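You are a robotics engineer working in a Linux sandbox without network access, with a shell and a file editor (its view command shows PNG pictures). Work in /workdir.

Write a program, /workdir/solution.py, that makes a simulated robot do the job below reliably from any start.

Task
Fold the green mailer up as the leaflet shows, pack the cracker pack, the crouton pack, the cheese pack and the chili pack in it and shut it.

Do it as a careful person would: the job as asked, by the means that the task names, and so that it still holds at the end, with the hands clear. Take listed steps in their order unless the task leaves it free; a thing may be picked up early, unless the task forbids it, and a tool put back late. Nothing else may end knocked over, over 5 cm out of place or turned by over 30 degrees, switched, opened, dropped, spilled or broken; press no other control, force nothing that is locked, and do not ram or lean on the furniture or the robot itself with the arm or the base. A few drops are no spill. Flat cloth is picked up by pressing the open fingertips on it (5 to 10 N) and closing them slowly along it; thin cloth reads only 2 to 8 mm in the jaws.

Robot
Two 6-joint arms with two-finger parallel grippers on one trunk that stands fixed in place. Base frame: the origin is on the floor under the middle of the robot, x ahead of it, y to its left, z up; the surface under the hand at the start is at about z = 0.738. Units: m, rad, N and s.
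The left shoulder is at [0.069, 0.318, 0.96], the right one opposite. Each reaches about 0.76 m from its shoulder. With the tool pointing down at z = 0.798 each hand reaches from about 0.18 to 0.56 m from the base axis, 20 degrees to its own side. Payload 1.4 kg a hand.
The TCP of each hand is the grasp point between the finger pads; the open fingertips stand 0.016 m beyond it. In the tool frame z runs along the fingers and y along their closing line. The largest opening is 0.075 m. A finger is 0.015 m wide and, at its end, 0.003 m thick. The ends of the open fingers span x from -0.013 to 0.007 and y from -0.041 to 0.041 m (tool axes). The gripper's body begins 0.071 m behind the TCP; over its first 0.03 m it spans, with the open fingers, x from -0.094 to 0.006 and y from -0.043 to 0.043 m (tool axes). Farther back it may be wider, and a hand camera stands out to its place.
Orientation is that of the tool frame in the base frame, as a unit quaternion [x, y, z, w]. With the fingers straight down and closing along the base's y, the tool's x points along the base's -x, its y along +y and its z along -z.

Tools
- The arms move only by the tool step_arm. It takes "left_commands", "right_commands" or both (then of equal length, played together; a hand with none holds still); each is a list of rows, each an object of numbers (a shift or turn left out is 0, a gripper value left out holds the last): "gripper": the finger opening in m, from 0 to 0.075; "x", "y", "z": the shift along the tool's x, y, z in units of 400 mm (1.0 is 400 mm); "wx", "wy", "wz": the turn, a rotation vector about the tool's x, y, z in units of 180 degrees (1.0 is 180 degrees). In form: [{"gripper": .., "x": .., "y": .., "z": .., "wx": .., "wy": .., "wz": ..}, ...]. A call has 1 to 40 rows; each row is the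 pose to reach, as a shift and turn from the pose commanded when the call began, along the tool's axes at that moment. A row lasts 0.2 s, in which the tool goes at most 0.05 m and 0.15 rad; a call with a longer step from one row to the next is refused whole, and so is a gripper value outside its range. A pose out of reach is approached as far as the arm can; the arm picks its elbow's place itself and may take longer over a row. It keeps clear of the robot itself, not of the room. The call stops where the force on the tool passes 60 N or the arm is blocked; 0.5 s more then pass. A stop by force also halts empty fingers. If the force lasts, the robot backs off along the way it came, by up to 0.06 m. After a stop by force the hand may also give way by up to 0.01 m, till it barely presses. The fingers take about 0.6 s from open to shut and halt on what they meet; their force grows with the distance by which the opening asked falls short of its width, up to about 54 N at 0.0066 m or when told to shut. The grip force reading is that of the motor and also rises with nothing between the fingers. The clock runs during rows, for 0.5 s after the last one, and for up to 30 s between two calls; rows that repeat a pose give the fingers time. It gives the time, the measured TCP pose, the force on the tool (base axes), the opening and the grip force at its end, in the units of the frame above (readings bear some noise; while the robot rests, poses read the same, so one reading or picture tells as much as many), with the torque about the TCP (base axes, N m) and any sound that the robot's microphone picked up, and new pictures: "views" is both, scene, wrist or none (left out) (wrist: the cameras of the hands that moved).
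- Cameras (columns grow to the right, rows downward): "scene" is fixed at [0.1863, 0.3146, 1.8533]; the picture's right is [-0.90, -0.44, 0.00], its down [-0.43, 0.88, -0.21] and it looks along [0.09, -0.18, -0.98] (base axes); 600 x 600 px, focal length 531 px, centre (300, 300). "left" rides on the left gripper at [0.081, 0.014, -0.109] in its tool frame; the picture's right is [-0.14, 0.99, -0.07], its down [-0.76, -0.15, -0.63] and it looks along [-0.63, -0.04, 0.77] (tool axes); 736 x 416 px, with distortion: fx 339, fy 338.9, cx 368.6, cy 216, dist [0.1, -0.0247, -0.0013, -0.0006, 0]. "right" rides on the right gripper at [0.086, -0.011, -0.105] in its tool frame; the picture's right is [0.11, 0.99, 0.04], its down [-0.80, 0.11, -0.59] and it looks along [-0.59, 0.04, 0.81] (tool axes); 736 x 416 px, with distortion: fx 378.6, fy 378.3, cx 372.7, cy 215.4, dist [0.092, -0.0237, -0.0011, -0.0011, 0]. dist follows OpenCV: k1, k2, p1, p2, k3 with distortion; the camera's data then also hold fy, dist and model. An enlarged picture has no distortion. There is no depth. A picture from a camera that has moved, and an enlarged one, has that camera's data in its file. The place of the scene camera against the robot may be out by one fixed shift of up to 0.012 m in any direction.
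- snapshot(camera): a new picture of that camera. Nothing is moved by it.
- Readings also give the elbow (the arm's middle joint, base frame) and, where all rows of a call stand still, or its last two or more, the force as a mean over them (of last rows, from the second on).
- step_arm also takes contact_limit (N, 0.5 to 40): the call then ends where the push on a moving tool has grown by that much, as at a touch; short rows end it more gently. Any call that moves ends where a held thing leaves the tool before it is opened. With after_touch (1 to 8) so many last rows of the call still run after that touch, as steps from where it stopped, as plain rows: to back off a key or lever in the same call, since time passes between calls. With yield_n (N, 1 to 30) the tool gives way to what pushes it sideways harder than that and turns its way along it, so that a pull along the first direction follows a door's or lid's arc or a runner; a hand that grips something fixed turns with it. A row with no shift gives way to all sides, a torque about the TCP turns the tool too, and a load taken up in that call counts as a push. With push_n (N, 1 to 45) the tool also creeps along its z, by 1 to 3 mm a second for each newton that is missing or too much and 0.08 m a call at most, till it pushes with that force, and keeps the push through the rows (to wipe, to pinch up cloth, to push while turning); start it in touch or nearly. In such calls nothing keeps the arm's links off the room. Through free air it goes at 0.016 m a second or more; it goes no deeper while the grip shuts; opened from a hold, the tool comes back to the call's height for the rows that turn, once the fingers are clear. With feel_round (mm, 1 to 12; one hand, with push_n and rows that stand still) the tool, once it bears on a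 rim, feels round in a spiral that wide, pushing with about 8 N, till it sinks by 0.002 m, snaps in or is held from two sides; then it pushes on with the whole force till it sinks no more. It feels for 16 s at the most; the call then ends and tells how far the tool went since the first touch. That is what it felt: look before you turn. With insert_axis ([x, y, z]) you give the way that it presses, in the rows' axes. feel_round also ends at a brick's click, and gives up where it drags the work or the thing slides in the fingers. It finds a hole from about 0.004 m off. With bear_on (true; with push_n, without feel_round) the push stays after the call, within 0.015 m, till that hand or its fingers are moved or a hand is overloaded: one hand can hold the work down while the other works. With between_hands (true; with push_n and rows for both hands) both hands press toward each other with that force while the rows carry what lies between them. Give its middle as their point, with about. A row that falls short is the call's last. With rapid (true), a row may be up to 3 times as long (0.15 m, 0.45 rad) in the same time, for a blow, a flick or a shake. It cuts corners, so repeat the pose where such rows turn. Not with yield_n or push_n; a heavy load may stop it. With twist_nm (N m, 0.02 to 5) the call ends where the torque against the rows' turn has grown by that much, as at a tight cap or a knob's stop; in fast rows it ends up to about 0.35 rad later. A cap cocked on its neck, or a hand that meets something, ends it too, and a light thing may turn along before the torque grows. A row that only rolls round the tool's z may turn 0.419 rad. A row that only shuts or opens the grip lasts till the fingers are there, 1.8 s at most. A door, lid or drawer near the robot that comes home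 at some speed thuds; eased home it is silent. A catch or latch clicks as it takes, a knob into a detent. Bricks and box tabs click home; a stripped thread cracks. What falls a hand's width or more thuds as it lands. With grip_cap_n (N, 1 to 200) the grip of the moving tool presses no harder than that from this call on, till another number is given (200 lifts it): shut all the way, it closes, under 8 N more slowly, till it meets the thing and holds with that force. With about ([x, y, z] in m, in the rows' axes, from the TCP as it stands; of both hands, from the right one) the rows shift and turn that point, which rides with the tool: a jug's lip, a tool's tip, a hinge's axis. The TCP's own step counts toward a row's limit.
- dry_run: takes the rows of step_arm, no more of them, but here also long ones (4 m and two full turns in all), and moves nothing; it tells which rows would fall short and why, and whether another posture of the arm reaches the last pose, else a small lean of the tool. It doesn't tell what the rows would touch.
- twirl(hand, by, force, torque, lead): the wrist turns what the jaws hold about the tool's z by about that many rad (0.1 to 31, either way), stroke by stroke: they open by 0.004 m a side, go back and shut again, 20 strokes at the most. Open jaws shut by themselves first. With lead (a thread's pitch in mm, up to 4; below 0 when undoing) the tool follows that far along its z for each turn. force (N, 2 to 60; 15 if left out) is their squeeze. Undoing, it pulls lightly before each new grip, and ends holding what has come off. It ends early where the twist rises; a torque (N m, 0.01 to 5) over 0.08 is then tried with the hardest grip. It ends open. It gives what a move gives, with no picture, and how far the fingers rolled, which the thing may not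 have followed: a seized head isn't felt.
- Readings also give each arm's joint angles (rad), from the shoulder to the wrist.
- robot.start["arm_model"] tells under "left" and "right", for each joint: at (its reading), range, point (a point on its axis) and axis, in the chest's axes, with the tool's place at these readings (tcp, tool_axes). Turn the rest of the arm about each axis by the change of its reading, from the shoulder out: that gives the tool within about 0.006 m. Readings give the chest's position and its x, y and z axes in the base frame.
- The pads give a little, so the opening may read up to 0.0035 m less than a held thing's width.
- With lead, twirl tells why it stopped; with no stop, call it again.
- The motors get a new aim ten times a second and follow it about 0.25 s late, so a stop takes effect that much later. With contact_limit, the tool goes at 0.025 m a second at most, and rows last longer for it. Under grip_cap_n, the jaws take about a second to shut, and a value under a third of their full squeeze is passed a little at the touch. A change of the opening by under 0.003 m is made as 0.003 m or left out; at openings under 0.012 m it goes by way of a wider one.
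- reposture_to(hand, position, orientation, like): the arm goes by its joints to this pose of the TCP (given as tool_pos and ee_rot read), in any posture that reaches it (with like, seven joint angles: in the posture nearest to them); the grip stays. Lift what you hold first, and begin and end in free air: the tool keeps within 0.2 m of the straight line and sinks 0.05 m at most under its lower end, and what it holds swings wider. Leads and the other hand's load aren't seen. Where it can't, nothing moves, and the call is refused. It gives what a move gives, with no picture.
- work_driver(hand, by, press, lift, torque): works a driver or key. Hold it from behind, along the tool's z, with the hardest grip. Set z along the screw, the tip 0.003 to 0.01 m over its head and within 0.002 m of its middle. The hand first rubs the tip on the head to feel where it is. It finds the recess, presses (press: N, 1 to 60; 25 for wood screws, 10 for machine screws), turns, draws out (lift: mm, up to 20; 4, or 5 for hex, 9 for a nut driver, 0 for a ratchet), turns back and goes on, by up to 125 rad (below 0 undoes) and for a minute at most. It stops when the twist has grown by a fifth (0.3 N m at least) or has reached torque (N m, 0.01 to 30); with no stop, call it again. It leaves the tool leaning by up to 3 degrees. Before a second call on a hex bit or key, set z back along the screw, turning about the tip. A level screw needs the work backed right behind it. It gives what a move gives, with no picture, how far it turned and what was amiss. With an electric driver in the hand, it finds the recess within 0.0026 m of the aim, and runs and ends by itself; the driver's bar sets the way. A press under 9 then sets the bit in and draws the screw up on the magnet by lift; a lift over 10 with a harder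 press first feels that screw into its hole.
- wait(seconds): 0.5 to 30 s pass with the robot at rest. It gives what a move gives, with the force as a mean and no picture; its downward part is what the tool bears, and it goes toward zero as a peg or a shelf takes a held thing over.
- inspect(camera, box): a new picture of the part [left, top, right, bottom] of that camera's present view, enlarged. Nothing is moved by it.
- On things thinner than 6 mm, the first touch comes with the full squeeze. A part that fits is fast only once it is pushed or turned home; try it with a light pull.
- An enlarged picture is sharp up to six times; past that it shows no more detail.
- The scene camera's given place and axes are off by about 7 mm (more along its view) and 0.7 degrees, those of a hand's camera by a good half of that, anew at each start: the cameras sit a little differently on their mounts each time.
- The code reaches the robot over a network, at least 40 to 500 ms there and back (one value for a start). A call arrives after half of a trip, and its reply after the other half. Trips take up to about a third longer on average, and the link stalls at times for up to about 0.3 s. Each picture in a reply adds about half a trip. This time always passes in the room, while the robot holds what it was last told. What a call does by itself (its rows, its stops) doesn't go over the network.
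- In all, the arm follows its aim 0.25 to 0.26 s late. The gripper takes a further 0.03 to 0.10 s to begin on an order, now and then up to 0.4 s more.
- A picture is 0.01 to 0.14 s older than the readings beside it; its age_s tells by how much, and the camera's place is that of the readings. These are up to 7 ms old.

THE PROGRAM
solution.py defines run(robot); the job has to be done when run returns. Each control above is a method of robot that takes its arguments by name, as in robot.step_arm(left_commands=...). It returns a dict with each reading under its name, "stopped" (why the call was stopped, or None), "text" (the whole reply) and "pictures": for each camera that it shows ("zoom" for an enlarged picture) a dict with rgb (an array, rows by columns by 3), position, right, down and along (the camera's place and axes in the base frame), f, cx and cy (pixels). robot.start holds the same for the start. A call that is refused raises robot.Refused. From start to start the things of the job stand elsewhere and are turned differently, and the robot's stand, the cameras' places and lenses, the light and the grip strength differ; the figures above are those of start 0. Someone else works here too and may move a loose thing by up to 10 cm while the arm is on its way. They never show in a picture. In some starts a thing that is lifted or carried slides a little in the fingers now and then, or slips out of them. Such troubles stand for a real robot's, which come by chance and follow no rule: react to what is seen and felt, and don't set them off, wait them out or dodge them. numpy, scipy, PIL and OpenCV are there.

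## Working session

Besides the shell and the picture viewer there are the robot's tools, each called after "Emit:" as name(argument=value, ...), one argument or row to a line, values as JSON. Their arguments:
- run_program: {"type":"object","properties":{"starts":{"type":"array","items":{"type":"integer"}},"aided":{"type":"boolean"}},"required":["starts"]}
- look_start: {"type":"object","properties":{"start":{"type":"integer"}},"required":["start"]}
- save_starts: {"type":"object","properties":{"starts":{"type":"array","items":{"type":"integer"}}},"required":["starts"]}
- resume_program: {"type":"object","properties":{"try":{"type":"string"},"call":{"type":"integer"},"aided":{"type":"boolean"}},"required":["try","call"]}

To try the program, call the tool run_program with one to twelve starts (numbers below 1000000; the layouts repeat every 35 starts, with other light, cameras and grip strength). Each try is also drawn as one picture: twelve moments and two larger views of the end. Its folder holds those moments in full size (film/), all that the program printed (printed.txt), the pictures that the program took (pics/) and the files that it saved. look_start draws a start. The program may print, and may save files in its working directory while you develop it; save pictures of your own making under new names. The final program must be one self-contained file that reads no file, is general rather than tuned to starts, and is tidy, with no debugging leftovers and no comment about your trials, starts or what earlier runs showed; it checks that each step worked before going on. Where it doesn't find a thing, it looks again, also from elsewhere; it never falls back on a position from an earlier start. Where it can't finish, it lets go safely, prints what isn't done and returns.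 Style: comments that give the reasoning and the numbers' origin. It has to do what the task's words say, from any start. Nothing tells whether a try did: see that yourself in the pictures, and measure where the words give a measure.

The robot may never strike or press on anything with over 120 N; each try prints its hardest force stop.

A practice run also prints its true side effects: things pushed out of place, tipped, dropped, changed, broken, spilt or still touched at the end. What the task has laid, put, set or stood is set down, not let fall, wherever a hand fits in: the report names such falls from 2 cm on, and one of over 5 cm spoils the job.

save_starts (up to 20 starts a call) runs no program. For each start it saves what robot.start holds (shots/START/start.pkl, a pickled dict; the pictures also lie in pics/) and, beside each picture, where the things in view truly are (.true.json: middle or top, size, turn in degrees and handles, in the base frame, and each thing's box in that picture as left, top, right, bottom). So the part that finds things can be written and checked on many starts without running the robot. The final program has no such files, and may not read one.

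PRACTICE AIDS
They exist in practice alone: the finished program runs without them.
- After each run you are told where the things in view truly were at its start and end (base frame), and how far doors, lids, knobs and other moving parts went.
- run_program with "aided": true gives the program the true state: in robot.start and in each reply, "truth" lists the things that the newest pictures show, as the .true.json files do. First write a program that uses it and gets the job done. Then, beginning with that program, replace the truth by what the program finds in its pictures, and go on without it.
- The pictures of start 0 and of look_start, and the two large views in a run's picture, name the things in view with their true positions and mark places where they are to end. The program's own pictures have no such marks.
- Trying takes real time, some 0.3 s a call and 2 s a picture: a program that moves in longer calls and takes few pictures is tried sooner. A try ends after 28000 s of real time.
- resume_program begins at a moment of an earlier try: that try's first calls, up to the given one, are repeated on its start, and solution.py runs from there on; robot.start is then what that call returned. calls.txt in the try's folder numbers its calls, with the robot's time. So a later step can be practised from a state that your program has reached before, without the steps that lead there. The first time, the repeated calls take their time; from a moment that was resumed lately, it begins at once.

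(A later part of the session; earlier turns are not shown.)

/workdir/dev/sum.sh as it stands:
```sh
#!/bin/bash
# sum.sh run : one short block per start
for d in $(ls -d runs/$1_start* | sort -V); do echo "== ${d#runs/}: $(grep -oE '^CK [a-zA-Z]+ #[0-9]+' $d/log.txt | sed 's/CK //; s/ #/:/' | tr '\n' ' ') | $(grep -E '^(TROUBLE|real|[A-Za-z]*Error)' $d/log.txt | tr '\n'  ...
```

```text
truly, at the end (base frame, m): green mailer middle [0.449, -0.008, 0.746], turned -91.0 degrees; green mailer right wall top middle [0.448, -0.108, 0.809], turned to 90.7 degrees (shut 90.0, open 0.0); green mailer left wall top middle [0.45, 0.092, 0.809], turned to 90.6 degrees (shut 90.0, open 0.0); green mailer right lid wing middle [0.448, -0.101, 0.783], turned to 89.0 degrees (shut 90.0, open 0.0); green mailer right outer wall middle [0.448, -0.112, 0.778], turned to 89.6 degrees (shut 90.0, open 0.0); green mailer right inner wall middle [0.448, -0.105, 0.778], turned to 88.7 degrees (shut 90.0, open 0.0); green mailer left lid wing middle [0.45, 0.084, 0.783], turned to 89.0 degrees (shut 90.0, open 0.0); green mailer left outer wall middle [0.45, 0.095, 0.778], turned to 89.6 degrees (shut 90.0, open 0.0); green mailer left inner wall middle [0.45, 0.088, 0.778], turned to 88.8 degrees (shut 90.0, open 0.0); green mailer front wall middle [0.384, -0.007, 0.777], turned to 89.2 degrees (shut 90.0, open 0.0); green mailer tuck flap middle [0.387, -0.008, 0.776], turned to 88.6 degrees (shut 90.0, open 0.0); green mailer lid middle [0.449, -0.008, 0.807], turned to 91.0 degrees (shut 90.0, open 0.0); green mailer back wall middle [0.512, -0.009, 0.778], turned to 91.1 degrees (shut 90.0, open 0.0)
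truly, parts that move: green mailer front wall turns from 90 (shut) to 0 (open) degrees: 0 at the start, 0 to 134.8 on the way, 89.2 at the end; green mailer left front ear turns from 90 (shut) to 0 (open) degrees: -0 at the start, -1.1 to 161.6 on the way, 89.6 at the end; green mailer right inner wall turns from 90 (shut) to 0 (open) degrees: 0 at the start, 0 to 108.6 on the way, 88.7 at the end; green mailer right wall top turns from 90 (shut) to 0 (open) degrees: 0 at the start, 0 to 98.7 on the way, 90.7 at the end; green mailer right outer wall turns from 90 (shut) to 0 (open) degrees: 0 at the start, -0.1 to 90.4 on the way, 89.6 at the end; green mailer left outer wall turns from 90 (shut) to 0 (open) degrees: 0 at the start, 0 to 90.4 on the way, 89.6 at the end; green mailer right front ear turns from 90 (shut) to 0 (open) degrees: -0 at the start, -1.1 to 162.4 on the way, 89.6 at the end; green mailer left wall top turns from 90 (shut) to 0 (open) degrees: 0 at the start, 0 to 98.9 on the way, 90.6 at the end

start 121: the program ran to its end; ended at 1497 s after 796 calls; force stops 0; side effects: none; picture: runs/105_start121/film.png
truly, at the start (base frame, m): green mailer middle [0.312, 0.136, 0.74], turned -101.0 degrees; cracker pack middle [0.366, -0.297, 0.747], turned -48.0 degrees; green mailer inside top [0.316, 0.136, 0.741], turned -101.0 degrees; crouton pack middle [0.381, 0.626, 0.747], turned 43.0 degrees; cheese pack middle [0.371, -0.161, 0.747], turned -171.0 degrees; chili pack middle [0.429, 0.488, 0.746], turned 34.0 degrees; green mailer right wall top middle [0.279, -0.03, 0.74], turned to 0.0 degrees (shut 90.0, open 0.0); green mailer right inner wall middle [0.272, -0.064, 0.74], turned to 0.0 degrees (shut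 90.0, open 0.0); green mailer right outer wall middle [0.286, 0.004, 0.74], turned to 0.0 degrees (shut 90.0, open 0.0); green mailer right front ear middle [0.195, 0.028, 0.74], turned to -0.0 degrees (shut 90.0, open 0.0); green mailer right back ear middle [0.379, -0.008, 0.74], turned to 0.0 degrees (shut 90.0, open 0.0); green mailer left front ear middle [0.244, 0.281, 0.74], turned to -0.0 degrees (shut 90.0, open 0.0); green mailer left outer wall middle [0.338, 0.269, 0.74], turned to 0.0 degrees (shut 90.0, open 0.0); green mailer left wall top middle [0.345, 0.303, 0.74], turned to 0.0 degrees (shut 90.0, open 0.0); green mailer left inner wall middle [0.351, 0.337, 0.74], turned to 0.0 degrees (shut 90.0, open 0.0); green mailer front wall middle [0.218, 0.155, 0.74], turned to 0.0 degrees (shut 90.0, open 0.0)
truly, at the end (base frame, m): green mailer middle [0.462, 0.004, 0.74], turned -89.0 degrees; green mailer left wall top middle [0.462, 0.104, 0.803], turned to 90.8 degrees (shut 90.0, open 0.0); green mailer right wall top middle [0.463, -0.096, 0.803], turned to 93.1 degrees (shut 90.0, open 0.0); green mailer left lid wing middle [0.462, 0.096, 0.777], turned to 89.0 degrees (shut 90.0, open 0.0); green mailer left outer wall middle [0.462, 0.107, 0.771], turned to 89.6 degrees (shut 90.0, open 0.0); green mailer left inner wall middle [0.462, 0.1, 0.772], turned to 88.5 degrees (shut 90.0, open 0.0); green mailer right lid wing middle [0.464, -0.089, 0.777], turned to 89.0 degrees (shut 90.0, open 0.0); green mailer right outer wall middle [0.463, -0.1, 0.771], turned to 89.6 degrees (shut 90.0, open 0.0); green mailer right inner wall middle [0.463, -0.093, 0.771], turned to 86.3 degrees (shut 90.0, open 0.0); green mailer front wall middle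 [0.398, 0.003, 0.771], turned to 89.4 degrees (shut 90.0, open 0.0); green mailer tuck flap middle [0.401, 0.003, 0.77], turned to 88.1 degrees (shut 90.0, open 0.0); green mailer lid middle [0.463, 0.004, 0.8], turned to 91.5 degrees (shut 90.0, open 0.0); green mailer back wall middle [0.526, 0.004, 0.771], turned to 90.6 degrees (shut 90.0, open 0.0)
truly, parts that move: green mailer right wall top turns from 90 (shut) to 0 (open) degrees: 0 at the start, 0 to 99.1 on the way, 93.1 at the end; green mailer right inner wall turns from 90 (shut) to 0 (open) degrees: 0 at the start, 0 to 110 on the way, 86.3 at the end; green mailer right outer wall turns from 90 (shut) to 0 (open) degrees: 0 at the start, 0 to 90.4 on the way, 89.6 at the end; green mailer right front ear turns from 90 (shut) to 0 (open) degrees: -0 at the start, -0.7 to 161.7 on the way, 89.6 at the end; green mailer right back ear turns from 90 (shut) to 0 (open) degrees: 0 at the start, 0 to 158.2 on the way, 89.6 at the end; green mailer left front ear turns from 90 (shut) to 0 (open) degrees: -0 at the start, -0.7 to 163.7 on the way, 89.6 at the end; green mailer left outer wall turns from 90 (shut) to 0 (open) degrees: 0 at the start, 0 to 90.4 on the way, 89.6 at the end; green mailer left wall top turns from 90 (shut) to 0 (open) degrees: 0 at the start, 0 to 99 on the way, 90.8 at the end

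start 124: the program ran to its end; ended at 1413 s after 774 calls; force stops 0; side effects: none; picture: runs/105_start124/film.png
truly, at the start (base frame, m): green mailer middle [0.423, 0.088, 0.738], turned -97.0 degrees; cracker pack middle [0.495, 0.448, 0.745], turned -127.0 degrees; green mailer inside top [0.427, 0.087, 0.74], turned -97.0 degrees; crouton pack middle [0.757, 0.303, 0.745], turned -55.0 degrees; cheese pack middle [0.506, -0.263, 0.745], turned -1.0 degrees; chili pack middle [0.355, -0.306, 0.745], turned 150.0 degrees; green mailer right front ear middle [0.313, -0.028, 0.738], turned to -0.0 degrees (shut 90.0, open 0.0); green mailer right inner wall middle [0.396, -0.115, 0.738], turned to 0.0 degrees (shut 90.0, open 0.0); green mailer right wall top middle [0.401, -0.081, 0.738], turned to 0.0 degrees (shut 90.0, open 0.0); green mailer right outer wall middle [0.405, -0.046, 0.738], turned to 0.0 degrees (shut 90.0, open 0.0); green mailer left front ear middle [0.346, 0.227, 0.738], turned to -0.0 degrees (shut 90.0, open 0.0); green mailer left outer wall middle [0.44, 0.221, 0.738], turned to 0.0 degrees (shut 90.0, open 0.0); green mailer front wall middle [0.328, 0.1, 0.738], turned to 0.0 degrees (shut 90.0, open 0.0); green mailer left wall top middle [0.445, 0.256, 0.738], turned to 0.0 degrees (shut 90.0, open 0.0); green mailer right back ear middle [0.5, -0.052, 0.738], turned to 0.0 degrees (shut 90.0, open 0.0); green mailer left inner wall middle [0.449, 0.29, 0.738], turned to 0.0 degrees (shut 90.0, open 0.0)
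truly, at the end (base frame, m): green mailer middle [0.457, -0.006, 0.738], turned -93.0 degrees; green mailer right wall top middle [0.452, -0.106, 0.801], turned to 93.3 degrees (shut 90.0, open 0.0); green mailer left wall top middle [0.461, 0.094, 0.801], turned to 91.2 degrees (shut 90.0, open 0.0); green mailer right lid wing middle [0.452, -0.099, 0.776], turned to 89.0 degrees (shut 90.0, open 0.0); green mailer right outer wall middle [0.451, -0.11, 0.77], turned to 89.6 degrees (shut 90.0, open 0.0); green mailer right inner wall middle [0.452, -0.103, 0.77], turned to 86.0 degrees (shut 90.0, open 0.0); green mailer left lid wing middle [0.461, 0.086, 0.776], turned to 89.0 degrees (shut 90.0, open 0.0); green mailer left outer wall middle [0.462, 0.097, 0.77], turned to 89.6 degrees (shut 90.0, open 0.0); green mailer left inner wall middle [0.461, 0.09, 0.77], turned to 88.1 degrees (shut 90.0, open 0.0); green mailer front wall middle [0.392, -0.003, 0.77], turned to 89.3 degrees (shut 90.0, open 0.0); green mailer tuck flap middle [0.395, -0.003, 0.769], turned to 88.1 degrees (shut 90.0, open 0.0); green mailer lid middle [0.457, -0.006, 0.799], turned to 91.4 degrees (shut 90.0, open 0.0); green mailer back wall middle [0.52, -0.009, 0.77], turned to 90.7 degrees (shut 90.0, open 0.0)
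truly, parts that move: green mailer right front ear turns from 90 (shut) to 0 (open) degrees: -0 at the start, -2.2 to 160.5 on the way, 89.6 at the end; green mailer right inner wall turns from 90 (shut) to 0 (open) degrees: 0 at the start, 0 to 107.9 on the way, 86 at the end; green mailer right wall top turns from 90 (shut) to 0 (open) degrees: 0 at the start, 0 to 98.7 on the way, 93.3 at the end; green mailer right outer wall turns from 90 (shut) to 0 (open) degrees: 0 at the start, 0 to 90.4 on the way, 89.6 at the end; green mailer left front ear turns from 90 (shut) to 0 (open) degrees: -0 at the start, -2.2 to 163.2 on the way, 89.6 at the end; green mailer left outer wall turns from 90 (shut) to 0 (open) degrees: 0 at the start, 0 to 90.4 on the way, 89.6 at the end; green mailer front wall turns from 90 (shut) to 0 (open) degrees: 0 at the start, 0 to 135.5 on the way, 89.3 at the end; green mailer left wall top turns from 90 (shut) to 0 (open) degrees: 0 at the start, 0 to 98.2 on the way, 91.2 at the end

start 142: the program ran to its end; ended at 1867 s after 891 calls; force stops 0; side effects: none; picture: runs/105_start142/film.png
truly, at the start (base frame, m): green mailer middle [0.499, 0.114, 0.747], turned 137.0 degrees; cracker pack middle [0.418, 0.458, 0.755], turned -18.0 degrees; green mailer inside top [0.496, 0.111, 0.748], turned 137.0 degrees; crouton pack middle [0.552, 0.336, 0.755], turned -85.0 degrees; cheese pack middle [0.576, -0.235, 0.754], turned -65.0 degrees; chili pack middle [0.322, -0.256, 0.753], turned -19.0 degrees; green mailer right inner wall middle [0.351, 0.254, 0.747], turned to 0.0 degrees (shut 90.0, open 0.0); green mailer right wall top middle [0.375, 0.23, 0.747], turned to 0.0 degrees (shut 90.0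, open 0.0); green mailer tuck flap middle [0.307, -0.09, 0.747], turned to -0.0 degrees (shut 90.0, open 0.0); green mailer right outer wall middle [0.401, 0.206, 0.747], turned to 0.0 degrees (shut 90.0, open 0.0); green mailer right lid wing middle [0.284, 0.055, 0.747], turned to 0.0 degrees (shut 90.0, open 0.0); green mailer lid middle [0.369, -0.024, 0.747], turned to 0.0 degrees (shut 90.0, open 0.0); green mailer right back ear middle [0.341, 0.134, 0.747], turned to 0.0 degrees (shut 90.0, open 0.0); green mailer right front ear middle [0.47, 0.27, 0.747], turned to -0.0 degrees (shut 90.0, open 0.0); green mailer back wall middle [0.433, 0.044, 0.747], turned to -0.0 degrees (shut 90.0, open 0.0); green mailer left lid wing middle [0.452, -0.104, 0.747], turned to 0.0 degrees (shut 90.0, open 0.0)
truly, at the end (base frame, m): green mailer middle [0.457, 0.001, 0.747], turned -89.0 degrees; green mailer left wall top middle [0.455, 0.101, 0.81], turned to 91.0 degrees (shut 90.0, open 0.0); green mailer right wall top middle [0.459, -0.099, 0.81], turned to 90.6 degrees (shut 90.0, open 0.0); green mailer left lid wing middle [0.455, 0.093, 0.784], turned to 89.0 degrees (shut 90.0, open 0.0); green mailer left outer wall middle [0.455, 0.104, 0.779], turned to 89.6 degrees (shut 90.0, open 0.0); green mailer right lid wing middle [0.459, -0.091, 0.784], turned to 89.0 degrees (shut 90.0, open 0.0); green mailer right outer wall middle [0.459, -0.103, 0.779], turned to 89.6 degrees (shut 90.0, open 0.0); green mailer left inner wall middle [0.455, 0.097, 0.779], turned to 88.4 degrees (shut 90.0, open 0.0); green mailer right inner wall middle [0.459, -0.095, 0.779], turned to 88.7 degrees (shut 90.0, open 0.0); green mailer front wall middle [0.392, 0.0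, 0.778], turned to 89.4 degrees (shut 90.0, open 0.0); green mailer tuck flap middle [0.396, 0.0, 0.777], turned to 88.1 degrees (shut 90.0, open 0.0); green mailer lid middle [0.458, 0.001, 0.808], turned to 91.5 degrees (shut 90.0, open 0.0); green mailer back wall middle [0.52, 0.002, 0.779], turned to 90.6 degrees (shut 90.0, open 0.0)
truly, parts that move: green mailer right inner wall turns from 90 (shut) to 0 (open) degrees: 0 at the start, 0 to 110.5 on the way, 88.7 at the end; green mailer right wall top turns from 90 (shut) to 0 (open) degrees: 0 at the start, 0 to 99.1 on the way, 90.6 at the end; green mailer tuck flap turns from 90 (shut) to 0 (open) degrees: -0 at the start, -6.8 to 111.4 on the way, 88.1 at the end; green mailer right outer wall turns from 90 (shut) to 0 (open) degrees: 0 at the start, 0 to 90.4 on the way, 89.6 at the end; green mailer right lid wing turns from 90 (shut) to 0 (open) degrees: 0 at the start, -0.3 to 94.8 on the way, 89 at the end; green mailer lid turns from 90 (shut) to 0 (open) degrees: 0 at the start, -2.5 to 91.5 on the way, 91.5 at the end; green mailer right back ear turns from 90 (shut) to 0 (open) degrees: 0 at the start, 0 to 154.9 on the way, 89.6 at the end; green mailer right front ear turns from 90 (shut) to 0 (open) degrees: -0 at the start, -2 to 161.3 on the way, 89.6 at the end
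```

```bash
cd /workdir && ls && bash dev/sum.sh 105 2>&1 | cut -c1-200 | head -120
```

```text
dev
pics
runs
shots
solution.py
src
start0
tmp
== 105_start110: survey:65 laid:231 beL:262 beR:315 fw:355 feL:379 feR:403 lsL:425 lsR:450 lw:511 tray:535 packed:738 shut:843  | real 1942 cpu 65 MB 337 
 LIMIT 150 right 2  go;
== 105_start113: survey:65 laid:206 beL:237 beR:272 fw:314 feL:341 feR:363 lsL:387 lsR:411 lw:473 tray:496 packed:726 shut:826  | real 1984 cpu 60 MB 333 
 LIMIT 114 left 2  go; LIMIT 124 left 2  go;
== 105_start114: survey:65 laid:229 beL:262 beR:296 fw:338 feL:360 feR:387 lsL:411 lsR:437 lw:503 tray:528 packed:735 shut:839  | real 1893 cpu 58 MB 323 
 LIMIT 198 left 2  go; 512 (right hand): the held thing left the tool; the commanded pose is; LIMIT 751 left 1  go;
== 105_start116: survey:65 laid:199 beL:239 beR:271 fw:313 feL:335 feR:357 lsL:380 lsR:405 lw:467 tray:488 packed:665 shut:768  | real 2027 cpu 59 MB 327 

== 105_start118: survey:67 laid:279 beL:311 beR:345 fw:438 feL:461 feR:483 lsL:519 lsR:541 lw:611 tray:631 packed:810  | TROUBLE the lid won't stay shut real 2563 cpu 77 MB 323 
 LIMIT 241 left 0  go; 384 (left hand): the held thing left the tool; the commanded pose is ; LIMIT 396 left 0  go; LIMIT 398 left 0  go; LIMIT 399 left 0  go; 907 right hand out of reach, approached 
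== 105_start119: survey:65 laid:262 beL:293 beR:326 fw:366 feL:388 feR:412 lsL:435 lsR:458 lw:520 tray:541 packed:723 shut:830  | real 1972 cpu 71 MB 339 
 LIMIT 134 left 0  go; LIMIT 753 right 1  go;
== 105_start120: survey:65 laid:204 beL:235 beR:267 fw:311 feL:335 feR:359 lsL:383 lsR:406 lw:472 tray:494 packed:732 shut:834  | real 1950 cpu 65 MB 324 
 LIMIT 173 right 2  go;
== 105_start121: survey:65 laid:207 beL:240 beR:273 fw:316 feL:339 feR:363 lsL:389 lsR:415 lw:475 tray:498 packed:692 shut:796  | real 1946 cpu 61 MB 320 

== 105_start124: survey:65 laid:142 beL:177 beR:230 fw:272 feL:294 feR:317 lsL:342 lsR:365 lw:435 tray:456 packed:672 shut:774  | real 1919 cpu 61 MB 323 

== 105_start141: survey:65 laid:147 beL:180 beR:211 fw:252 feL:274 feR:298 lsL:347 lsR:371 lw:438 tray:459 packed:646 shut:748  | real 1862 cpu 58 MB 300 
 LIMIT 107 left 2  go; LIMIT 116 left 2  go; 311 (right hand): the held thing left the tool; the commanded pose is;
== 105_start142: survey:65 laid:312 beL:344 beR:375 fw:416 feL:439 feR:460 lsL:484 lsR:509 lw:582 tray:604 packed:786 shut:891  | real 2177 cpu 72 MB 325 
 LIMIT 230 right 2  go; LIMIT 235 left 0  go;
== 105_start146: survey:72 laid:191 beL:224 beR:255 fw:297 feL:324 feR:348 lsL:372 lsR:398 lw:460 tray:481 packed:665 shut:765  | real 2022 cpu 60 MB 320 
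```

```bash
cd /workdir && cat dev/sec.sh dev/sum.sh && cat src/f_shut.py
```

```text
#!/bin/bash
# sec.sh run_start from to : part of a log
sed -n "/CK $2 /,/CK $3 /p" runs/${1/_/_start}/log.txt | sed 's/out of reach, approached as far as the arm can//; s/the commanded pose is now the measured one//' | (if [ -n "$T" ]; then sed -E 's/ (bw|fw|[lr](be|fe|iw|ow|wt))=[-0-9?\/]*//g'; else cat; fi) | (if [ -n "$K" ]; then sed -E "s/ ($K)=[-0-9?\/]*//g"; else cat; fi) | grep -vE "${V:-^REAL}" | cut -c1-${W:-150}
#!/bin/bash
# sum.sh run : one short block per start
for d in $(ls -d runs/$1_start* | sort -V); do echo "== ${d#runs/}: $(grep -oE '^CK [a-zA-Z]+ #[0-9]+' $d/log.txt | sed 's/CK //; s/ #/:/' | tr '\n' ' ') | $(grep -E '^(TROUBLE|real|[A-Za-z]*Error)' $d/log.txt | tr '\n' ' ' | cut -c1-170)"; grep -E '^   > ' $d/log.txt | grep -v 'heard: click' | sed -E 's/ hand ?: row.? [0-9, -]+ \(row [0-9]+: the arm would//; s/stopped in row [0-9]+ //; s/^   >//; s/; short by.*//; s/\[.*\]//' | cut -c1-70 | head -${N:-6} | tr '\n' ';'; echo; done
# ---------------------------------------------------------------- shutting

RIM = 66.0                             # the height of the tray's walls
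HINGE = Crease((0, 64, 64.6), UP, 184, np.array([0.0, -1.0, 0.0]))      # of the lid
SHUT_X = 460       # any nearer, the hands that turn the lid would bring their cameras to the chest


def flap_edge(lid, flap):
    """The middle of the tuck flap's free edge at these angles."""
    return HINGE.at(lid, 124.6) + 58 * HINGE.along(lid + flap)


def flat_on(lean):
    """Axes of the left hand that turn its fingers' flat side to the tray, leaning off it."""
    return rx(lean) @ ry(-35) @ downward(180)


class Closer(Packer):
    """Shuts the lid with its wings and its tuck flap inside. The right hand holds the mailer,
    and the left one works near it, or the mailer would swivel."""

    def side_views(self, sides):
        """Views in which the lid and its flap show in profile."""
        def beside(side):
            return self.mailer.aim((200 * side, -80, 150), ry(25 * side) @ downward(90 * side - 90),
                                   grip=75, swing=True, pace=40)

        self.rig.move({side: [beside(side)] * 2 for side in sides})
        return [self.rig.view(side) for side in sides]

    def wing_aim(self, side, wing, lid, press=0, **more):
        """The aim that grips a wing by its corner. The hand stands 38 degrees off the crease, which
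        its sloping side must not cross, and leans 77 at most, or its camera meets the table."""
        folded = rx(lid) @ rz(-side * wing)
        axes = folded @ ry(min(38, 77 - lid) * side) @ downward(90 * side - 90)
        tip = HINGE.centre + (92.2 * side, 0, 0) + folded @ (40 * side, 0, 90) + axes @ (3, 0, 10)
        return self.mailer.aim(tip, axes, -press * UP, pace=6, **more)

    def take_wing(self, side):
        name = SIDE_NAME[side] + " lid wing"
        self.grip(side, lambda: self.wing_aim(side, self.mailer[name], self.mailer["lid"]),
                  lid=(0, 40), **{name: (0, 90)})
        return self.mailer[name]

    def leave_wing(self, side):
        eased = Aim(*self.arms[side].place(), pace=8)
        self.rig.go(side, eased, replace(eased, grip=20))
        self.rig.go(side, *[eased.shifted(self.mailer.axes @ by, grip=20) for by in (
            (0, -32, 10), (50 * side, -32, 15), (110 * side, -20, 70))])

    def flap_aim(self, lid, press=0):
        """The left hand's grip on the tuck flap before it is folded."""
        slope = lid - max(lid - 46, 0) * 0.3      # a flap bent ahead would tip the mailer
        tip = HINGE.at(lid, 124.6) + 30 * HINGE.along(slope) + (-45, 0, 0)
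        return self.mailer.aim(tip, rx(slope) @ ry(-25) @ downward(180), -press * UP, pace=6)

    def wings_in(self):
        """Both hands fold the wings and by them bring the lid half down, where they enter the
        tray. The right one stays, as the lid would spring up again, and the left takes the flap."""
        def both(*rows, **options):
            self.rig.move({side: [self.wing_aim(side, max(wing, start[side]), *row) for wing, *row in rows]
                           for side in self.arms}, **options)

        self.square_up(20)
        for _ in range(3):
            start = {side: self.take_wing(side) for side in (RIGHT, LEFT)}
            # It is lifted a little on the way to its place; dragged by its lid, it would tip over.
            both(*[(wing, 0, 0.5) for wing in np.linspace(0, 95, 9)], (95, 0, -4), (95, 0, -4))
            self.mailer.update({"left lid wing": 89, "right lid wing": 89}, **self.square(SHUT_X))
            both(*[(95, 0, -4)] * 3, (95, 0, 0), (95, 10, 2), (95, 20, 2), (95, 30, 3))
            # For the last of the way the grip is light, so that the wings can turn in it.
            both((95, 30, 3), (94, 40, 4), *[(92, 52, 5)] * 10, grip_cap_n=5)
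            self.pinch(RIGHT)
            self.leave_wing(LEFT)
            self.look([LEFT], earlier=self.side_views([LEFT]), lid=(0, 70))
            # A wing that comes down on a wall stops the lid before 30 degrees.
            if self.mailer["lid"] > 36:
                with suppress(Trouble):
                    self.grip(LEFT, lambda: self.flap_aim(self.mailer["lid"] - 2), 52, lid=(30, 70))
                    return
            self.leave_wing(RIGHT)
            self.look(lid=(0, 40), left_lid_wing=(30, 90), right_lid_wing=(30, 90))
        raise Trouble("the lid's wings won't enter the tray")

    def lid_aim(self, lid, press, x=60, radius=98):
        """The right fingertips bear on the lid. Pushing straight down they would slide off it,
        and square to it they would shove the mailer away; so they push in between."""
        return self.mailer.aim(HINGE.at(lid, radius, 2) + (x, 0, 0), ry(40) @ downward(-90),
                               press * HINGE.along(150 + lid / 3), pace=5)

    def lower_lid(self):
        """Half open, the lid is too steep to be pressed on. So the left hand draws it down by
        its flap, and only then hands it over to the right fingertips."""
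        self.leave_wing(RIGHT)
        self.rig.go(LEFT, *[self.flap_aim(lid, 3) for lid in np.linspace(self.mailer["lid"], 70, 4)])
        self.look([RIGHT], lid=(50, 85))
        self.come_down(RIGHT, *[self.lid_aim(self.mailer["lid"] - 2, f) for f in (0, 3, 3)], height=75)
        loose = Aim(*self.arms[LEFT].place(), pace=10)
        self.rig.go(LEFT, loose, replace(loose, grip=50), loose.shifted(-52 * loose.axes[:, 2], grip=50),
                    loose.shifted(self.mailer.axes @ (-100, -45, 60), grip=50, pace=25))

    def bend_flap(self):
        """The left hand bends the flap down over the front wall, which breaks its crease. That
        levers the lid's front up, so the right hand holds the lid down near its hinge."""
        def aim(angle, share=1.3):      # an unbroken crease takes more than it yields at
            return self.mailer.aim(edge.at(angle, 38, 4), flat_on(10), share * edge.push(angle, 38), pace=6)

        edge, hold = Crease((35, -65.5, 64), (0, -1, 0), 175, -UP), partial(self.lid_aim, radius=40)
        self.rig.go(RIGHT, *[self.lid_aim(a, 4) for a in np.linspace(self.mailer["lid"], 88, 4)],
                    *[self.lid_aim(*row) for row in ((90, 9), (90, 9), (88, 3), (72, 1), (55, 0))],
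                    *[hold(*row) for row in ((35, 0), (35, 0), (65, 2), (80, 8), (90, 20), (90, 20))])
        self.look([LEFT], lid=(60, 92))
        self.come_down(LEFT, aim(-18), height=60)
        self.braced(LEFT, *map(aim, np.linspace(0, 60, 6)), aim(60), aim(60))
        self.braced(LEFT, aim(40, 0.4), aim(0))
        self.rig.go(LEFT, aim(-18).shifted(self.mailer.axes @ (-80, -40, 70), pace=20))
        self.withdraw(sides=[LEFT])
        self.rig.go(RIGHT, hold(85, 5), hold(65, 1), hold(35, 0))
        self.let_go(RIGHT)

    def flap_seen(self, sides=(LEFT, RIGHT)):
        """Where the flap's edge is."""
        self.measure(self.side_views(sides), lid=(35, 95), tuck_flap=(4, 112))
        return flap_edge(self.mailer["lid"], self.mailer["tuck flap"])

    def raise_lid(self):
        """Lifts the lid by the flap's edge, which leans on the side of the left fingers."""
        def aim(lid, push, back=0):
            _, y, z = flap_edge(lid, self.mailer["tuck flap"])
            return self.mailer.aim((38, y + 2 - back, max(z - 24, 10)), flat_on(30),
                                   (0, push, push / 2), pace=6)

        lids = [lid for lid in np.arange(self.mailer["lid"], 40, -2)
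                if flap_edge(lid, self.mailer["tuck flap"])[2] < 128]
        self.come_down(LEFT, aim(lids[0], 0, 42), height=90)
        self.braced(LEFT, aim(lids[0], 0, 6), *map(aim, lids, np.linspace(2.5, 1, len(lids))))
        self.lift_off(LEFT, self.mailer.axes @ (-60, -55, 60))

    def shoehorn(self):
        """Folds the flap under by its edge, with the side of the left fingers, and sets these just
        inside the front wall, where they will guide it down."""
        def aim(y, z, lean, push, lift=0.0, x=45):
            return self.mailer.aim((x, y, z), flat_on(lean), (0, push, lift), pace=5)

        _, y, z = flap_edge(self.mailer["lid"], self.mailer["tuck flap"]) - (0, 4, 16)
        self.come_down(LEFT, aim(y - 18, z, 0, 0, x=68), height=70)
        # The crease yields at 3.7 N square to the flap's edge, or at half of that if it has been
        # folded under before. End on, it takes more at first.
        push = np.interp(self.mailer["tuck flap"], (33, 48), (3.4, 1.8))
        self.braced(LEFT, aim(y, z, 0, 0.6 * push, x=68), aim(y + 8, z - 2, 0, 1.5 * push, -1, x=68),
                    aim(-78, 82, 10, 1.2 * push, x=62))
        for _ in range(4):
            self.braced(LEFT, *[aim(-50, 78, 17, push, 0.3)] * 2)
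            lag = -50 - self.mailer.local(self.arms[LEFT].place()[0])[1]
            if lag < 2.5:
                break
            push += min(0.25 * lag, 2)
        self.braced(LEFT, aim(-50, 60, 17, push, -0.5), *[aim(-51, 48, 17, push - 1, -1.5)] * 2,
                    *[aim(-55, 48, 22, 0, -1)] * 3)
        self.lift_off(RIGHT, self.mailer.axes @ (40, 0, 100))

    def tuck_in(self, edge):
        rim = self.mailer.aim((99, 0, RIM), ry(40) @ downward(-90), pace=10)
        self.rig.go(RIGHT, rim.shifted(rim.axes @ (0, 0, -70), swing=True, pace=40))
        self.come_down(RIGHT, *[replace(rim, force=-f * UP) for f in (0, 3, 25)], height=12)
        # The lid has to rise as the flap is pushed under it. For that the flap's edge must stand
        # 35 mm higher than the lid's crease, and the wings' friction may keep it lower.
        for _ in range(3):
            if edge[2] < 100:
                self.raise_lid()
                edge = self.flap_seen([LEFT])
        self.shoehorn()
        # At 72 degrees the flap is 20 mm down in the tray, and the fingers must make room.
        self.come_down(RIGHT, *[self.lid_aim(*row, 67) for row in (
            (54, 0), (62, 4), (68, 6), (72, 7), (72, 7))], height=45)
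        # The fingertip lags by up to 10 degrees, and by more if the flap has caught on something.
        # It stays where it has met the lid, or it would swivel the mailer as that comes free.
        touch = self.mailer.local(self.arms[RIGHT].place()[0])
        press = partial(self.lid_aim, x=touch[0], radius=np.hypot(*(touch - HINGE.centre)[1:]))
        entered = HINGE.angle_of(touch) > 58
        self.rig.move({LEFT: [Aim(*self.arms[LEFT].place(), pace=6)],
                       RIGHT: [press(72, 6) if entered else press(HINGE.angle_of(touch), 5)]})
        horn = self.arms[LEFT].aim
        self.rig.go(LEFT, horn.shifted(self.mailer.axes @ (0, -14, 40), force=2 * UP),
                    horn.shifted(self.mailer.axes @ (0, -60, 55), pace=12),
                    horn.shifted(self.mailer.axes @ (-70, -60, 100), pace=25))
        if entered:
            self.rig.go(RIGHT, press(82, 7), *[press(90, 9)] * 3)
        self.let_go(RIGHT)

    def shut(self):
        self.wings_in()
        self.lower_lid()
        self.bend_flap()
        pressed = False
        for _ in range(7):
            edge = self.flap_seen()
            if edge[1] < -72 or edge[2] > RIM - 10:         # not in the tray
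                self.tuck_in(edge)
                pressed = False
            elif pressed and self.mailer["lid"] > 87:
                self.withdraw()
                return
            else:
                self.come_down(RIGHT, *[self.lid_aim(a, f, 0) for a, f in (
                    (78, 0), (88, 4), (90, 15), (90, 15))], height=50)
                self.let_go(RIGHT)
                pressed = True
        raise Trouble("the lid won't stay shut")


# ---------------------------------------------------------------- the job

class Job(Closer):
    def steps(self):
        return [("finding the mailer and the packs", self.survey),
                ("laying the mailer out", self.lay_out),
                ("folding the mailer up", self.fold_tray),
                ("packing the four packs", self.pack_up),
                ("shutting the lid", self.shut)]

    def give_up(self):
        """Puts back what is held and takes the hands away, as far as they can still be moved."""
        for side, arm in self.arms.items():
            with suppress(Trouble, self.rig.robot.Refused):
                if self.load and self.load[0] == side:
                    home = self.load[1]
                    self.rig.go(side, arm.aim.shifted(80 * UP), home.shifted(80 * UP, swing=True))
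                    self.set_down(side, home, 75)
                self.let_go(side)


def run(robot):
    job = Job(robot)
    steps = job.steps()
    for done, (_, step) in enumerate(steps):
        try:
            step()
        except (Trouble, robot.Refused) as trouble:
            job.give_up()
            print(f"Stopped, as {trouble}. Not done: {', '.join(what for what, _ in steps[done:])}.")
            return
    print("The mailer is folded, packed and shut.")
```

```bash
cd /workdir && T=1 V='jaws|set_down|^REAL' W=200 bash dev/sec.sh 105_118 packed shut | head -90
```

```text
CK packed #810 t=1393 est(427.6 -9.2 -87.7) d(-2.6 0.2 -0.0 -0.3) tilt0 l=?/3 llw=5/0 rlw=5/0 
   P 810  che[ 35 -27  12] 1 t0 chi[-39 -26  11] -0 t0 cra[39 30 13] 1 t0 cro[-50  27  13] 2 t0
 #814 draw_to:5 l tip[-35 -65 42] off[0 1 -1] w35 F[-0. -0.1 0.3] d(-0 -3 -0)
 #815 pinch:3 l tip[-35 -65 41] off[0 0 -2] w2 F[-0.8 -0.4 1.6] d(-0 -2 -0)
 #816 draw_to:9 l tip[-36 -65 41] off[-1 1 -1] w2 F[0. -0.1 -0.3] d(-1 -1 0)
 #817 let_go:4 l tip[-36 -64 41] off[0 0 0] w24 F[-0.2 -0.1 0.3] d(-1 -1 0)
LOOK 0.2s #822 t=1410 est(396.5 0.8 -90.4) d(-2.5 0.2 -0.0 0.4) tilt0 l=?/3 llw=5/0 rlw=5/0 
 #826 grip:6 r tip[128 60 145] off[-1 1 0] w36 F[-0. 0.1 -0.1] d(-0 -2 0) rlw=5
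 #827 pinch:3 r tip[128 59 144] off[0 0 -1] w2 F[0.2 -0. 0.3] d(-0 -3 1) l=3 rlw=1
 #831 grip:6 l tip[-128 59 144] off[0 -1 -1] w36 F[0.2 0.3 -0.3] d(1 -3 1) llw=5 l=3 rlw=2
 #832 pinch:3 l tip[-128 58 143] off[1 -2 -2] w2 F[-0.3 0.1 0.4] d(-0 -2 1) llw=-2 l=3 rlw=1
 #833 both:1 l tip[-89 35 152] off[0 7 7] w2 F[0.5 -0.4 2.3] d(-2 13 0) TILT4 llw=94 l=-3 rlw=95
 #834 both:1 l tip[-91 -8 114] off[-2 -1 -2] w2 F[-0.1 -0.8 -2.6] d(-3 -1 1) llw=94 rlw=95
 #835 both:1 l tip[-93 -22 86] off[-2 1 2] w3 F[0. -0.1 -5.9] d(-4 0 1) llw=92 rlw=92
 #836 pinch:3 r tip[87 -22 84] off[-4 0 1] w2 F[0.3 0.3 -5. ] d(-4 0 1) llw=92 rlw=92
 #837 leave_wing:2 l tip[-95 -24 84] off[-2 -2 -2] w20 F[0.1 0.9 -0.8] d(-4 0 1) llw=88 rlw=92
 #838 leave_wing:3 l tip[-202 -44 154] off[0 -2 -2] w20 F[-0.1 2.1 -0.9] d(-4 0 1) llw=88 l=48 rlw=92 tf=-10
 #839 side_views:6 l tip[-199 -80 151] off[1 0 1] w75 F[0. 0.1 -0.2] d(-4 0 1) l=48 rlw=92 tf=-10
LOOK 0.4s #842 t=1457 est(462.8 -2.0 -89.4) d(-2.8 5.0 -0.0 0.4) tilt0 l=48/50 tf=-10/0 llw=?/89 rlw=92/89 
 #846 grip:6 l tip[-47 -53 166] off[-2 -2 -3] w48 F[0.2 0.3 -0. ] d(-5 -3 0) llw=88 l=48 rlw=92 tf=-10
 #847 pinch:3 l tip[-47 -48 170] off[-2 3 2] w3 F[-0.5 -2.1 1.6] d(-6 -2 -1) llw=88 l=46 rlw=91 tf=-5
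 #848 leave_wing:2 r tip[85 -25 85] off[0 0 -1] w20 F[0. 0.5 -0.9] d(-7 -1 -1) llw=88 l=45 rlw=88
 #849 leave_wing:3 r tip[194 -44 155] off[-2 1 -1] w20 F[0.5 -2.5 1.1] d(-7 -1 -1) llw=88 l=45 rlw=88
 #850 lower_lid:4 l tip[-48 -80 122] off[-3 0 1] w2 F[0. -0.5 -2.9] d(-7 -2 0) llw=88 l=68 rlw=88 tf=-6
LOOK 0.3s #852 t=1481 est(464.2 7.9 -89.3) d(-3.2 -2.9 -0.0 0.3) tilt0 l=68/71 tf=-6/0 llw=88/89 rlw=88/89 
 #856 lower_lid:6 r tip[60 -27 99] off[0 0 -3] w0 F[-0.2 -0.1 -3. ] d(3 -3 0) llw=88 l=70 rlw=88 tf=-8
 #857 lower_lid:8 l tip[-138 -127 180] off[1 0 1] w50 F[0.5 1.9 -1.2] d(2 -4 -1) l=70 rlw=88
 #860 bend_flap:7 r tip[63 24 62] off[3 0 -5] w0 F[-0.7 0.6 -20.1] d(2 -19 -5) l=88 rlw=89
LOOK 0.3s #862 t=1514 est(444.5 2.9 -96.3) d(0.5 3.1 -0.0 2.3) tilt0 l=88/91 llw=?/89 rlw=89/89 
 #866 bend_flap:11 l tip[35 -100 78] off[0 1 -1] w0 F[-0.5 -0.3 0.6] d(-3 0 2) l=88 rlw=89
 #867 bend_flap:12 l tip[39 -84 39] off[4 4 6] w0 F[-1.1 5.3 -3. ] d(-3 0 2) l=86 rlw=89 tf=59
 #868 bend_flap:13 l tip[35 -105 63] off[0 -2 -5] w0 F[-1.4 -0.7 3. ] d(-3 0 2) l=87 rlw=89 tf=28
 #869 bend_flap:14 l tip[-42 -139 145] off[3 1 -5] w0 F[-2.1 -1.3 4.6] d(-3 0 2) l=87 rlw=89 tf=28
 #871 bend_flap:16 r tip[58 43 97] off[-2 0 -2] w0 F[0.5 0.1 0.3] d(1 -25 -3) l=62 rlw=88 tf=28
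 #874 side_views:6 l tip[-201 -83 151] off[-1 -3 1] w74 F[0.1 0.3 0.1] d(1 -25 -3) llw=88 rlw=88
LOOK 1.7s #876 t=1547 est(421.2 3.7 -99.0) d(-1.2 1.3 -0.0 -0.0) tilt0 l=?/65 tf=?/28 llw=88/89 rlw=88/89 
 #877 tuck_in:2 r tip[144 -1 120] off[0 -1 1] w0 F[-0.3 0.2 -0.1] d(-1 -1 -0) llw=88 l=62 rlw=88
 #882 tuck_in:3 r tip[103 -2 61] off[4 -2 -5] w0 F[-0.4 0.6 -24.4] d(-1 -1 -0) l=62 rlw=88 tf=28
 #886 shoehorn:7 l tip[68 -129 99] off[0 0 0] w0 F[0.1 0. -0.6] d(-1 -1 -0) l=62 rlw=88 tf=28
 #887 shoehorn:11 l tip[66 -76 84] off[4 2 2] w0 F[-0.4 4.2 -0.7] d(-2 3 -2) l=56 rlw=88 tf=75
 #888 shoehorn:14 l tip[57 -42 89] off[12 8 11] w0 F[-1.9 2.4 0.3] d(-2 12 -6) l=45 rlw=87 tf=100
 #889 shoehorn:19 l tip[50 -46 56] off[5 9 8] w0 F[-0.4 -0.7 -2.1] d(-2 12 -6) l=53 rlw=88 tf=104
 #896 tuck_in:12 r tip[64 9 110] off[-3 38 14] w0 F[-1.8 -4.8 -10.4] d(5 13 -12) l=53 rlw=88 tf=104
 #897 tuck_in:19 l tip[50 -53 55] off[0 -6 0] w0 F[0.5 1.2 -1.1] d(6 6 -12) l=53 rlw=88 tf=106
 #898 tuck_in:22 l tip[-19 -107 153] off[1 0 -2] w0 F[-0.7 -0.7 1.5] d(5 -28 -17) l=43 rlw=87 tf=59
 #901 side_views:6 l tip[-200 -81 151] off[0 -1 1] w74 F[0. 0.2 0.1] d(7 -34 -19) llw=88 rlw=88
LOOK 2.0s #903 t=1602 est(387.4 -0.3 -118.5) d(-1.4 2.3 -0.0 0.5) tilt0 l=?/47 tf=?/58 llw=88/89 rlw=88/89 
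 #904 tuck_in:2 r tip[144 0 120] off[0 0 0] w0 F[0.9 0.1 1. ] d(-1 -2 1) llw=88 l=46 rlw=88 tf=59
   > 907 right hand : row 16 (row 16: the arm would meet the robot's body; short by 0.006 m a
 #908 tuck_in:3 r tip[105 -3 60] off[-84 29 65] w0 F[-0.7 0.4 -22.7] d(-2 -1 1) l=46 rlw=88 tf=59
 #912 shoehorn:7 l tip[68 -106 118] off[0 0 0] w0 F[0.1 0.1 -0.2] d(-2 -1 1) l=46 rlw=88 tf=59
   > 913 right hand : row 8 (row 8: the arm would meet the robot's body; short by 0.005 m and
   > REFUSED 915 reposture_to it found no way there; nothing moved
 #915 shoehorn:11 l tip[68 -82 116] off[0 -7 -2] w0 F[0. 0.9 -0.6] d(-2 -1 1) l=44 rlw=88 tf=67
   > 916 right hand : row 6 (row 6: the arm would meet the robot's body; short by 0.003 m and
   > REFUSED 918 reposture_to it found no way there; nothing moved
 #918 shoehorn:14 l tip[63 -70 103] off[4 -10 -2] w0 F[-1.1 1. 0.7] d(-2 -1 -0) l=43 rlw=87 tf=84
   > 919 right hand : row 2 (row 2: the arm would meet the robot's body; short by 0.003 m and
   > REFUSED 921 reposture_to it found no way there; nothing moved
 #921 shoehorn:14 l tip[62 -65 101] off[4 -9 -2] w0 F[-1. 1.1 -0.1] d(-2 -1 -0) l=42 rlw=87 tf=89
   > 922 right hand : row 2 (row 2: the arm would meet the robot's body; short by 0.005 m and
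 #924 shoehorn:14 l tip[62 -61 101] off[5 -10 -3] w0 F[-1.3 1. 0.3] d(-2 -1 -0) l=42 rlw=87 tf=92
 #925 shoehorn:14 l tip[48 1 115] off[3 51 37] w0 F[-0.2 2.3 -1.3] d(1 7 -11) l=17 rlw=72 tf=111
 #926 shoehorn:19 l tip[42 -47 51] off[-3 8 3] w0 F[0.4 -1.2 -0.8] d(1 7 -11) l=24 rlw=75 tf=65
 #933 tuck_in:12 r tip[35 -15 142] off[-32 14 45] w0 F[-1.9 -1. -15.8] d(-47 -12 10) l=27 rlw=56 tf=64
 #934 tuck_in:19 l tip[41 -48 50] off[0 1 1] w0 F[-0.1 -0.3 0.3] d(-51 -14 11) l=26 rlw=53 tf=64
 #935 tuck_in:22 l tip[-30 -111 148] off[0 -2 -1] w0 F[-0.5 -0.8 2.3] d(-51 -14 11) llw=49 l=26 rlw=53 tf=58
 #938 side_views:6 l tip[-200 -81 151] off[0 -1 1] w75 F[0.1 0.1 -1.2] d(-66 14 -4) llw=49 l=26 rlw=53 tf=58
LOOK 2.2s #940 t=1670 est(430.3 46.5 -123.4) d(0.7 4.5 -0.0 0.4) tilt0 l=26/28 tf=58/55 llw=49/89 rlw=53/89 
 #941 tuck_in:2 r tip[145 -1 120] off[1 -1 1] w0 F[0.3 0.1 0.3] d(-4 -2 0) llw=49 rlw=53 tf=58
 #945 tuck_in:3 r tip[172 -18 -1] off[73 -18 -67] w0 F[3. -0.2 -8.5] d(-19 -2 0) llw=49 rlw=53 tf=58
   > LIMIT 946 left 0 [-32.6  28.1  67.7  91.1  34.5  91. ] go
 #951 shoehorn:7 l tip[67 -74 168] off[-1 -1 2] w0 F[0.5 0.1 -1.2] d(-19 -2 0) l=26 rlw=53 tf=58
 #952 shoehorn:11 l tip[59 -62 88] off[-3 16 6] w0 F[0.7 0.4 -1.5] d(-21 12 5) l=26 rlw=53 tf=65
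 #953 shoehorn:14 l tip[42 -37 86] off[-3 13 8] w0 F[0.6 0.8 -1.6] d(-22 15 5) l=26 rlw=53 tf=64
 #954 shoehorn:19 l tip[42 -53 49] off[-3 2 1] w0 F[1.3 1.1 -3.9] d(-15 -7 0) l=26 rlw=53 tf=64
 #961 tuck_in:12 r tip[32 -17 145] off[-35 11 49] w0 F[0. -1.1 -13.6] d(-52 -22 12) l=27 rlw=51 tf=64
 #962 tuck_in:19 l tip[39 -52 49] off[-2 1 0] w0 F[0.6 0.3 -1.7] d(-54 -24 14) l=26 rlw=48 tf=64
 #963 tuck_in:22 l tip[-30 -114 150] off[-1 -1 2] w0 F[0.4 0.4 -0.7] d(-54 -24 14) llw=46 l=26 rlw=48 tf=52
   > LIMIT 966 left 0 [ -1.5  47.8  52.9  99.2  20.  124.5] side_views
 #966 side_views:6 l tip[-225 -42 147] off[-25 38 -3] w75 F[3.5 -5.5 4.6] d(-68 8 0) llw=46 l=26 rlw=47 tf=53
LOOK 2.1s #968 t=1732 est(475.3 96.7 -122.9) d(-1.3 2.3 -0.0 -0.1) tilt0 l=26/20 tf=53/71 llw=46/89 rlw=47/89 
 #969 tuck_in:2 r tip[145 -1 119] off[1 -1 0] w0 F[0.2 0.1 1. ] d(-1 -2 -0) llw=46 rlw=47
 #975 tuck_in:3 r tip[165 -15 -2] off[66 -15 -68] w0 F[2. -0.5 -13. ] d(-21 -2 -0) llw=46 rlw=48
   > LIMIT 976 left 0 [-23.9  38.4  52.  102.1  33.7 100.9] go
 #978 shoehorn:7 l tip[69 -61 165] off[1 -1 1] w0 F[-0.1 0.1 0.1] d(42 17 -1) l=25 rlw=56 tf=54
 #979 shoehorn:11 l tip[60 -62 87] off[-2 16 5] w0 F[-0. 0.1 0.2] d(42 33 -3) l=25 rlw=56 tf=57
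 #980 shoehorn:14 l tip[44 -36 87] off[-1 14 9] w0 F[-0. 0.3 -0.4] d(42 33 -3) l=25 rlw=56 tf=57
 #981 shoehorn:19 l tip[46 -59 42] off[1 -4 -6] w0 F[-0.5 -0.5 1.6] d(42 33 -3) rlw=56
 #986 tuck_in:12 r tip[103 -37 52] off[36 -8 -45] w0 F[0.5 -0.1 -0.4] d(-20 51 -0) l=26 rlw=57 tf=57
```

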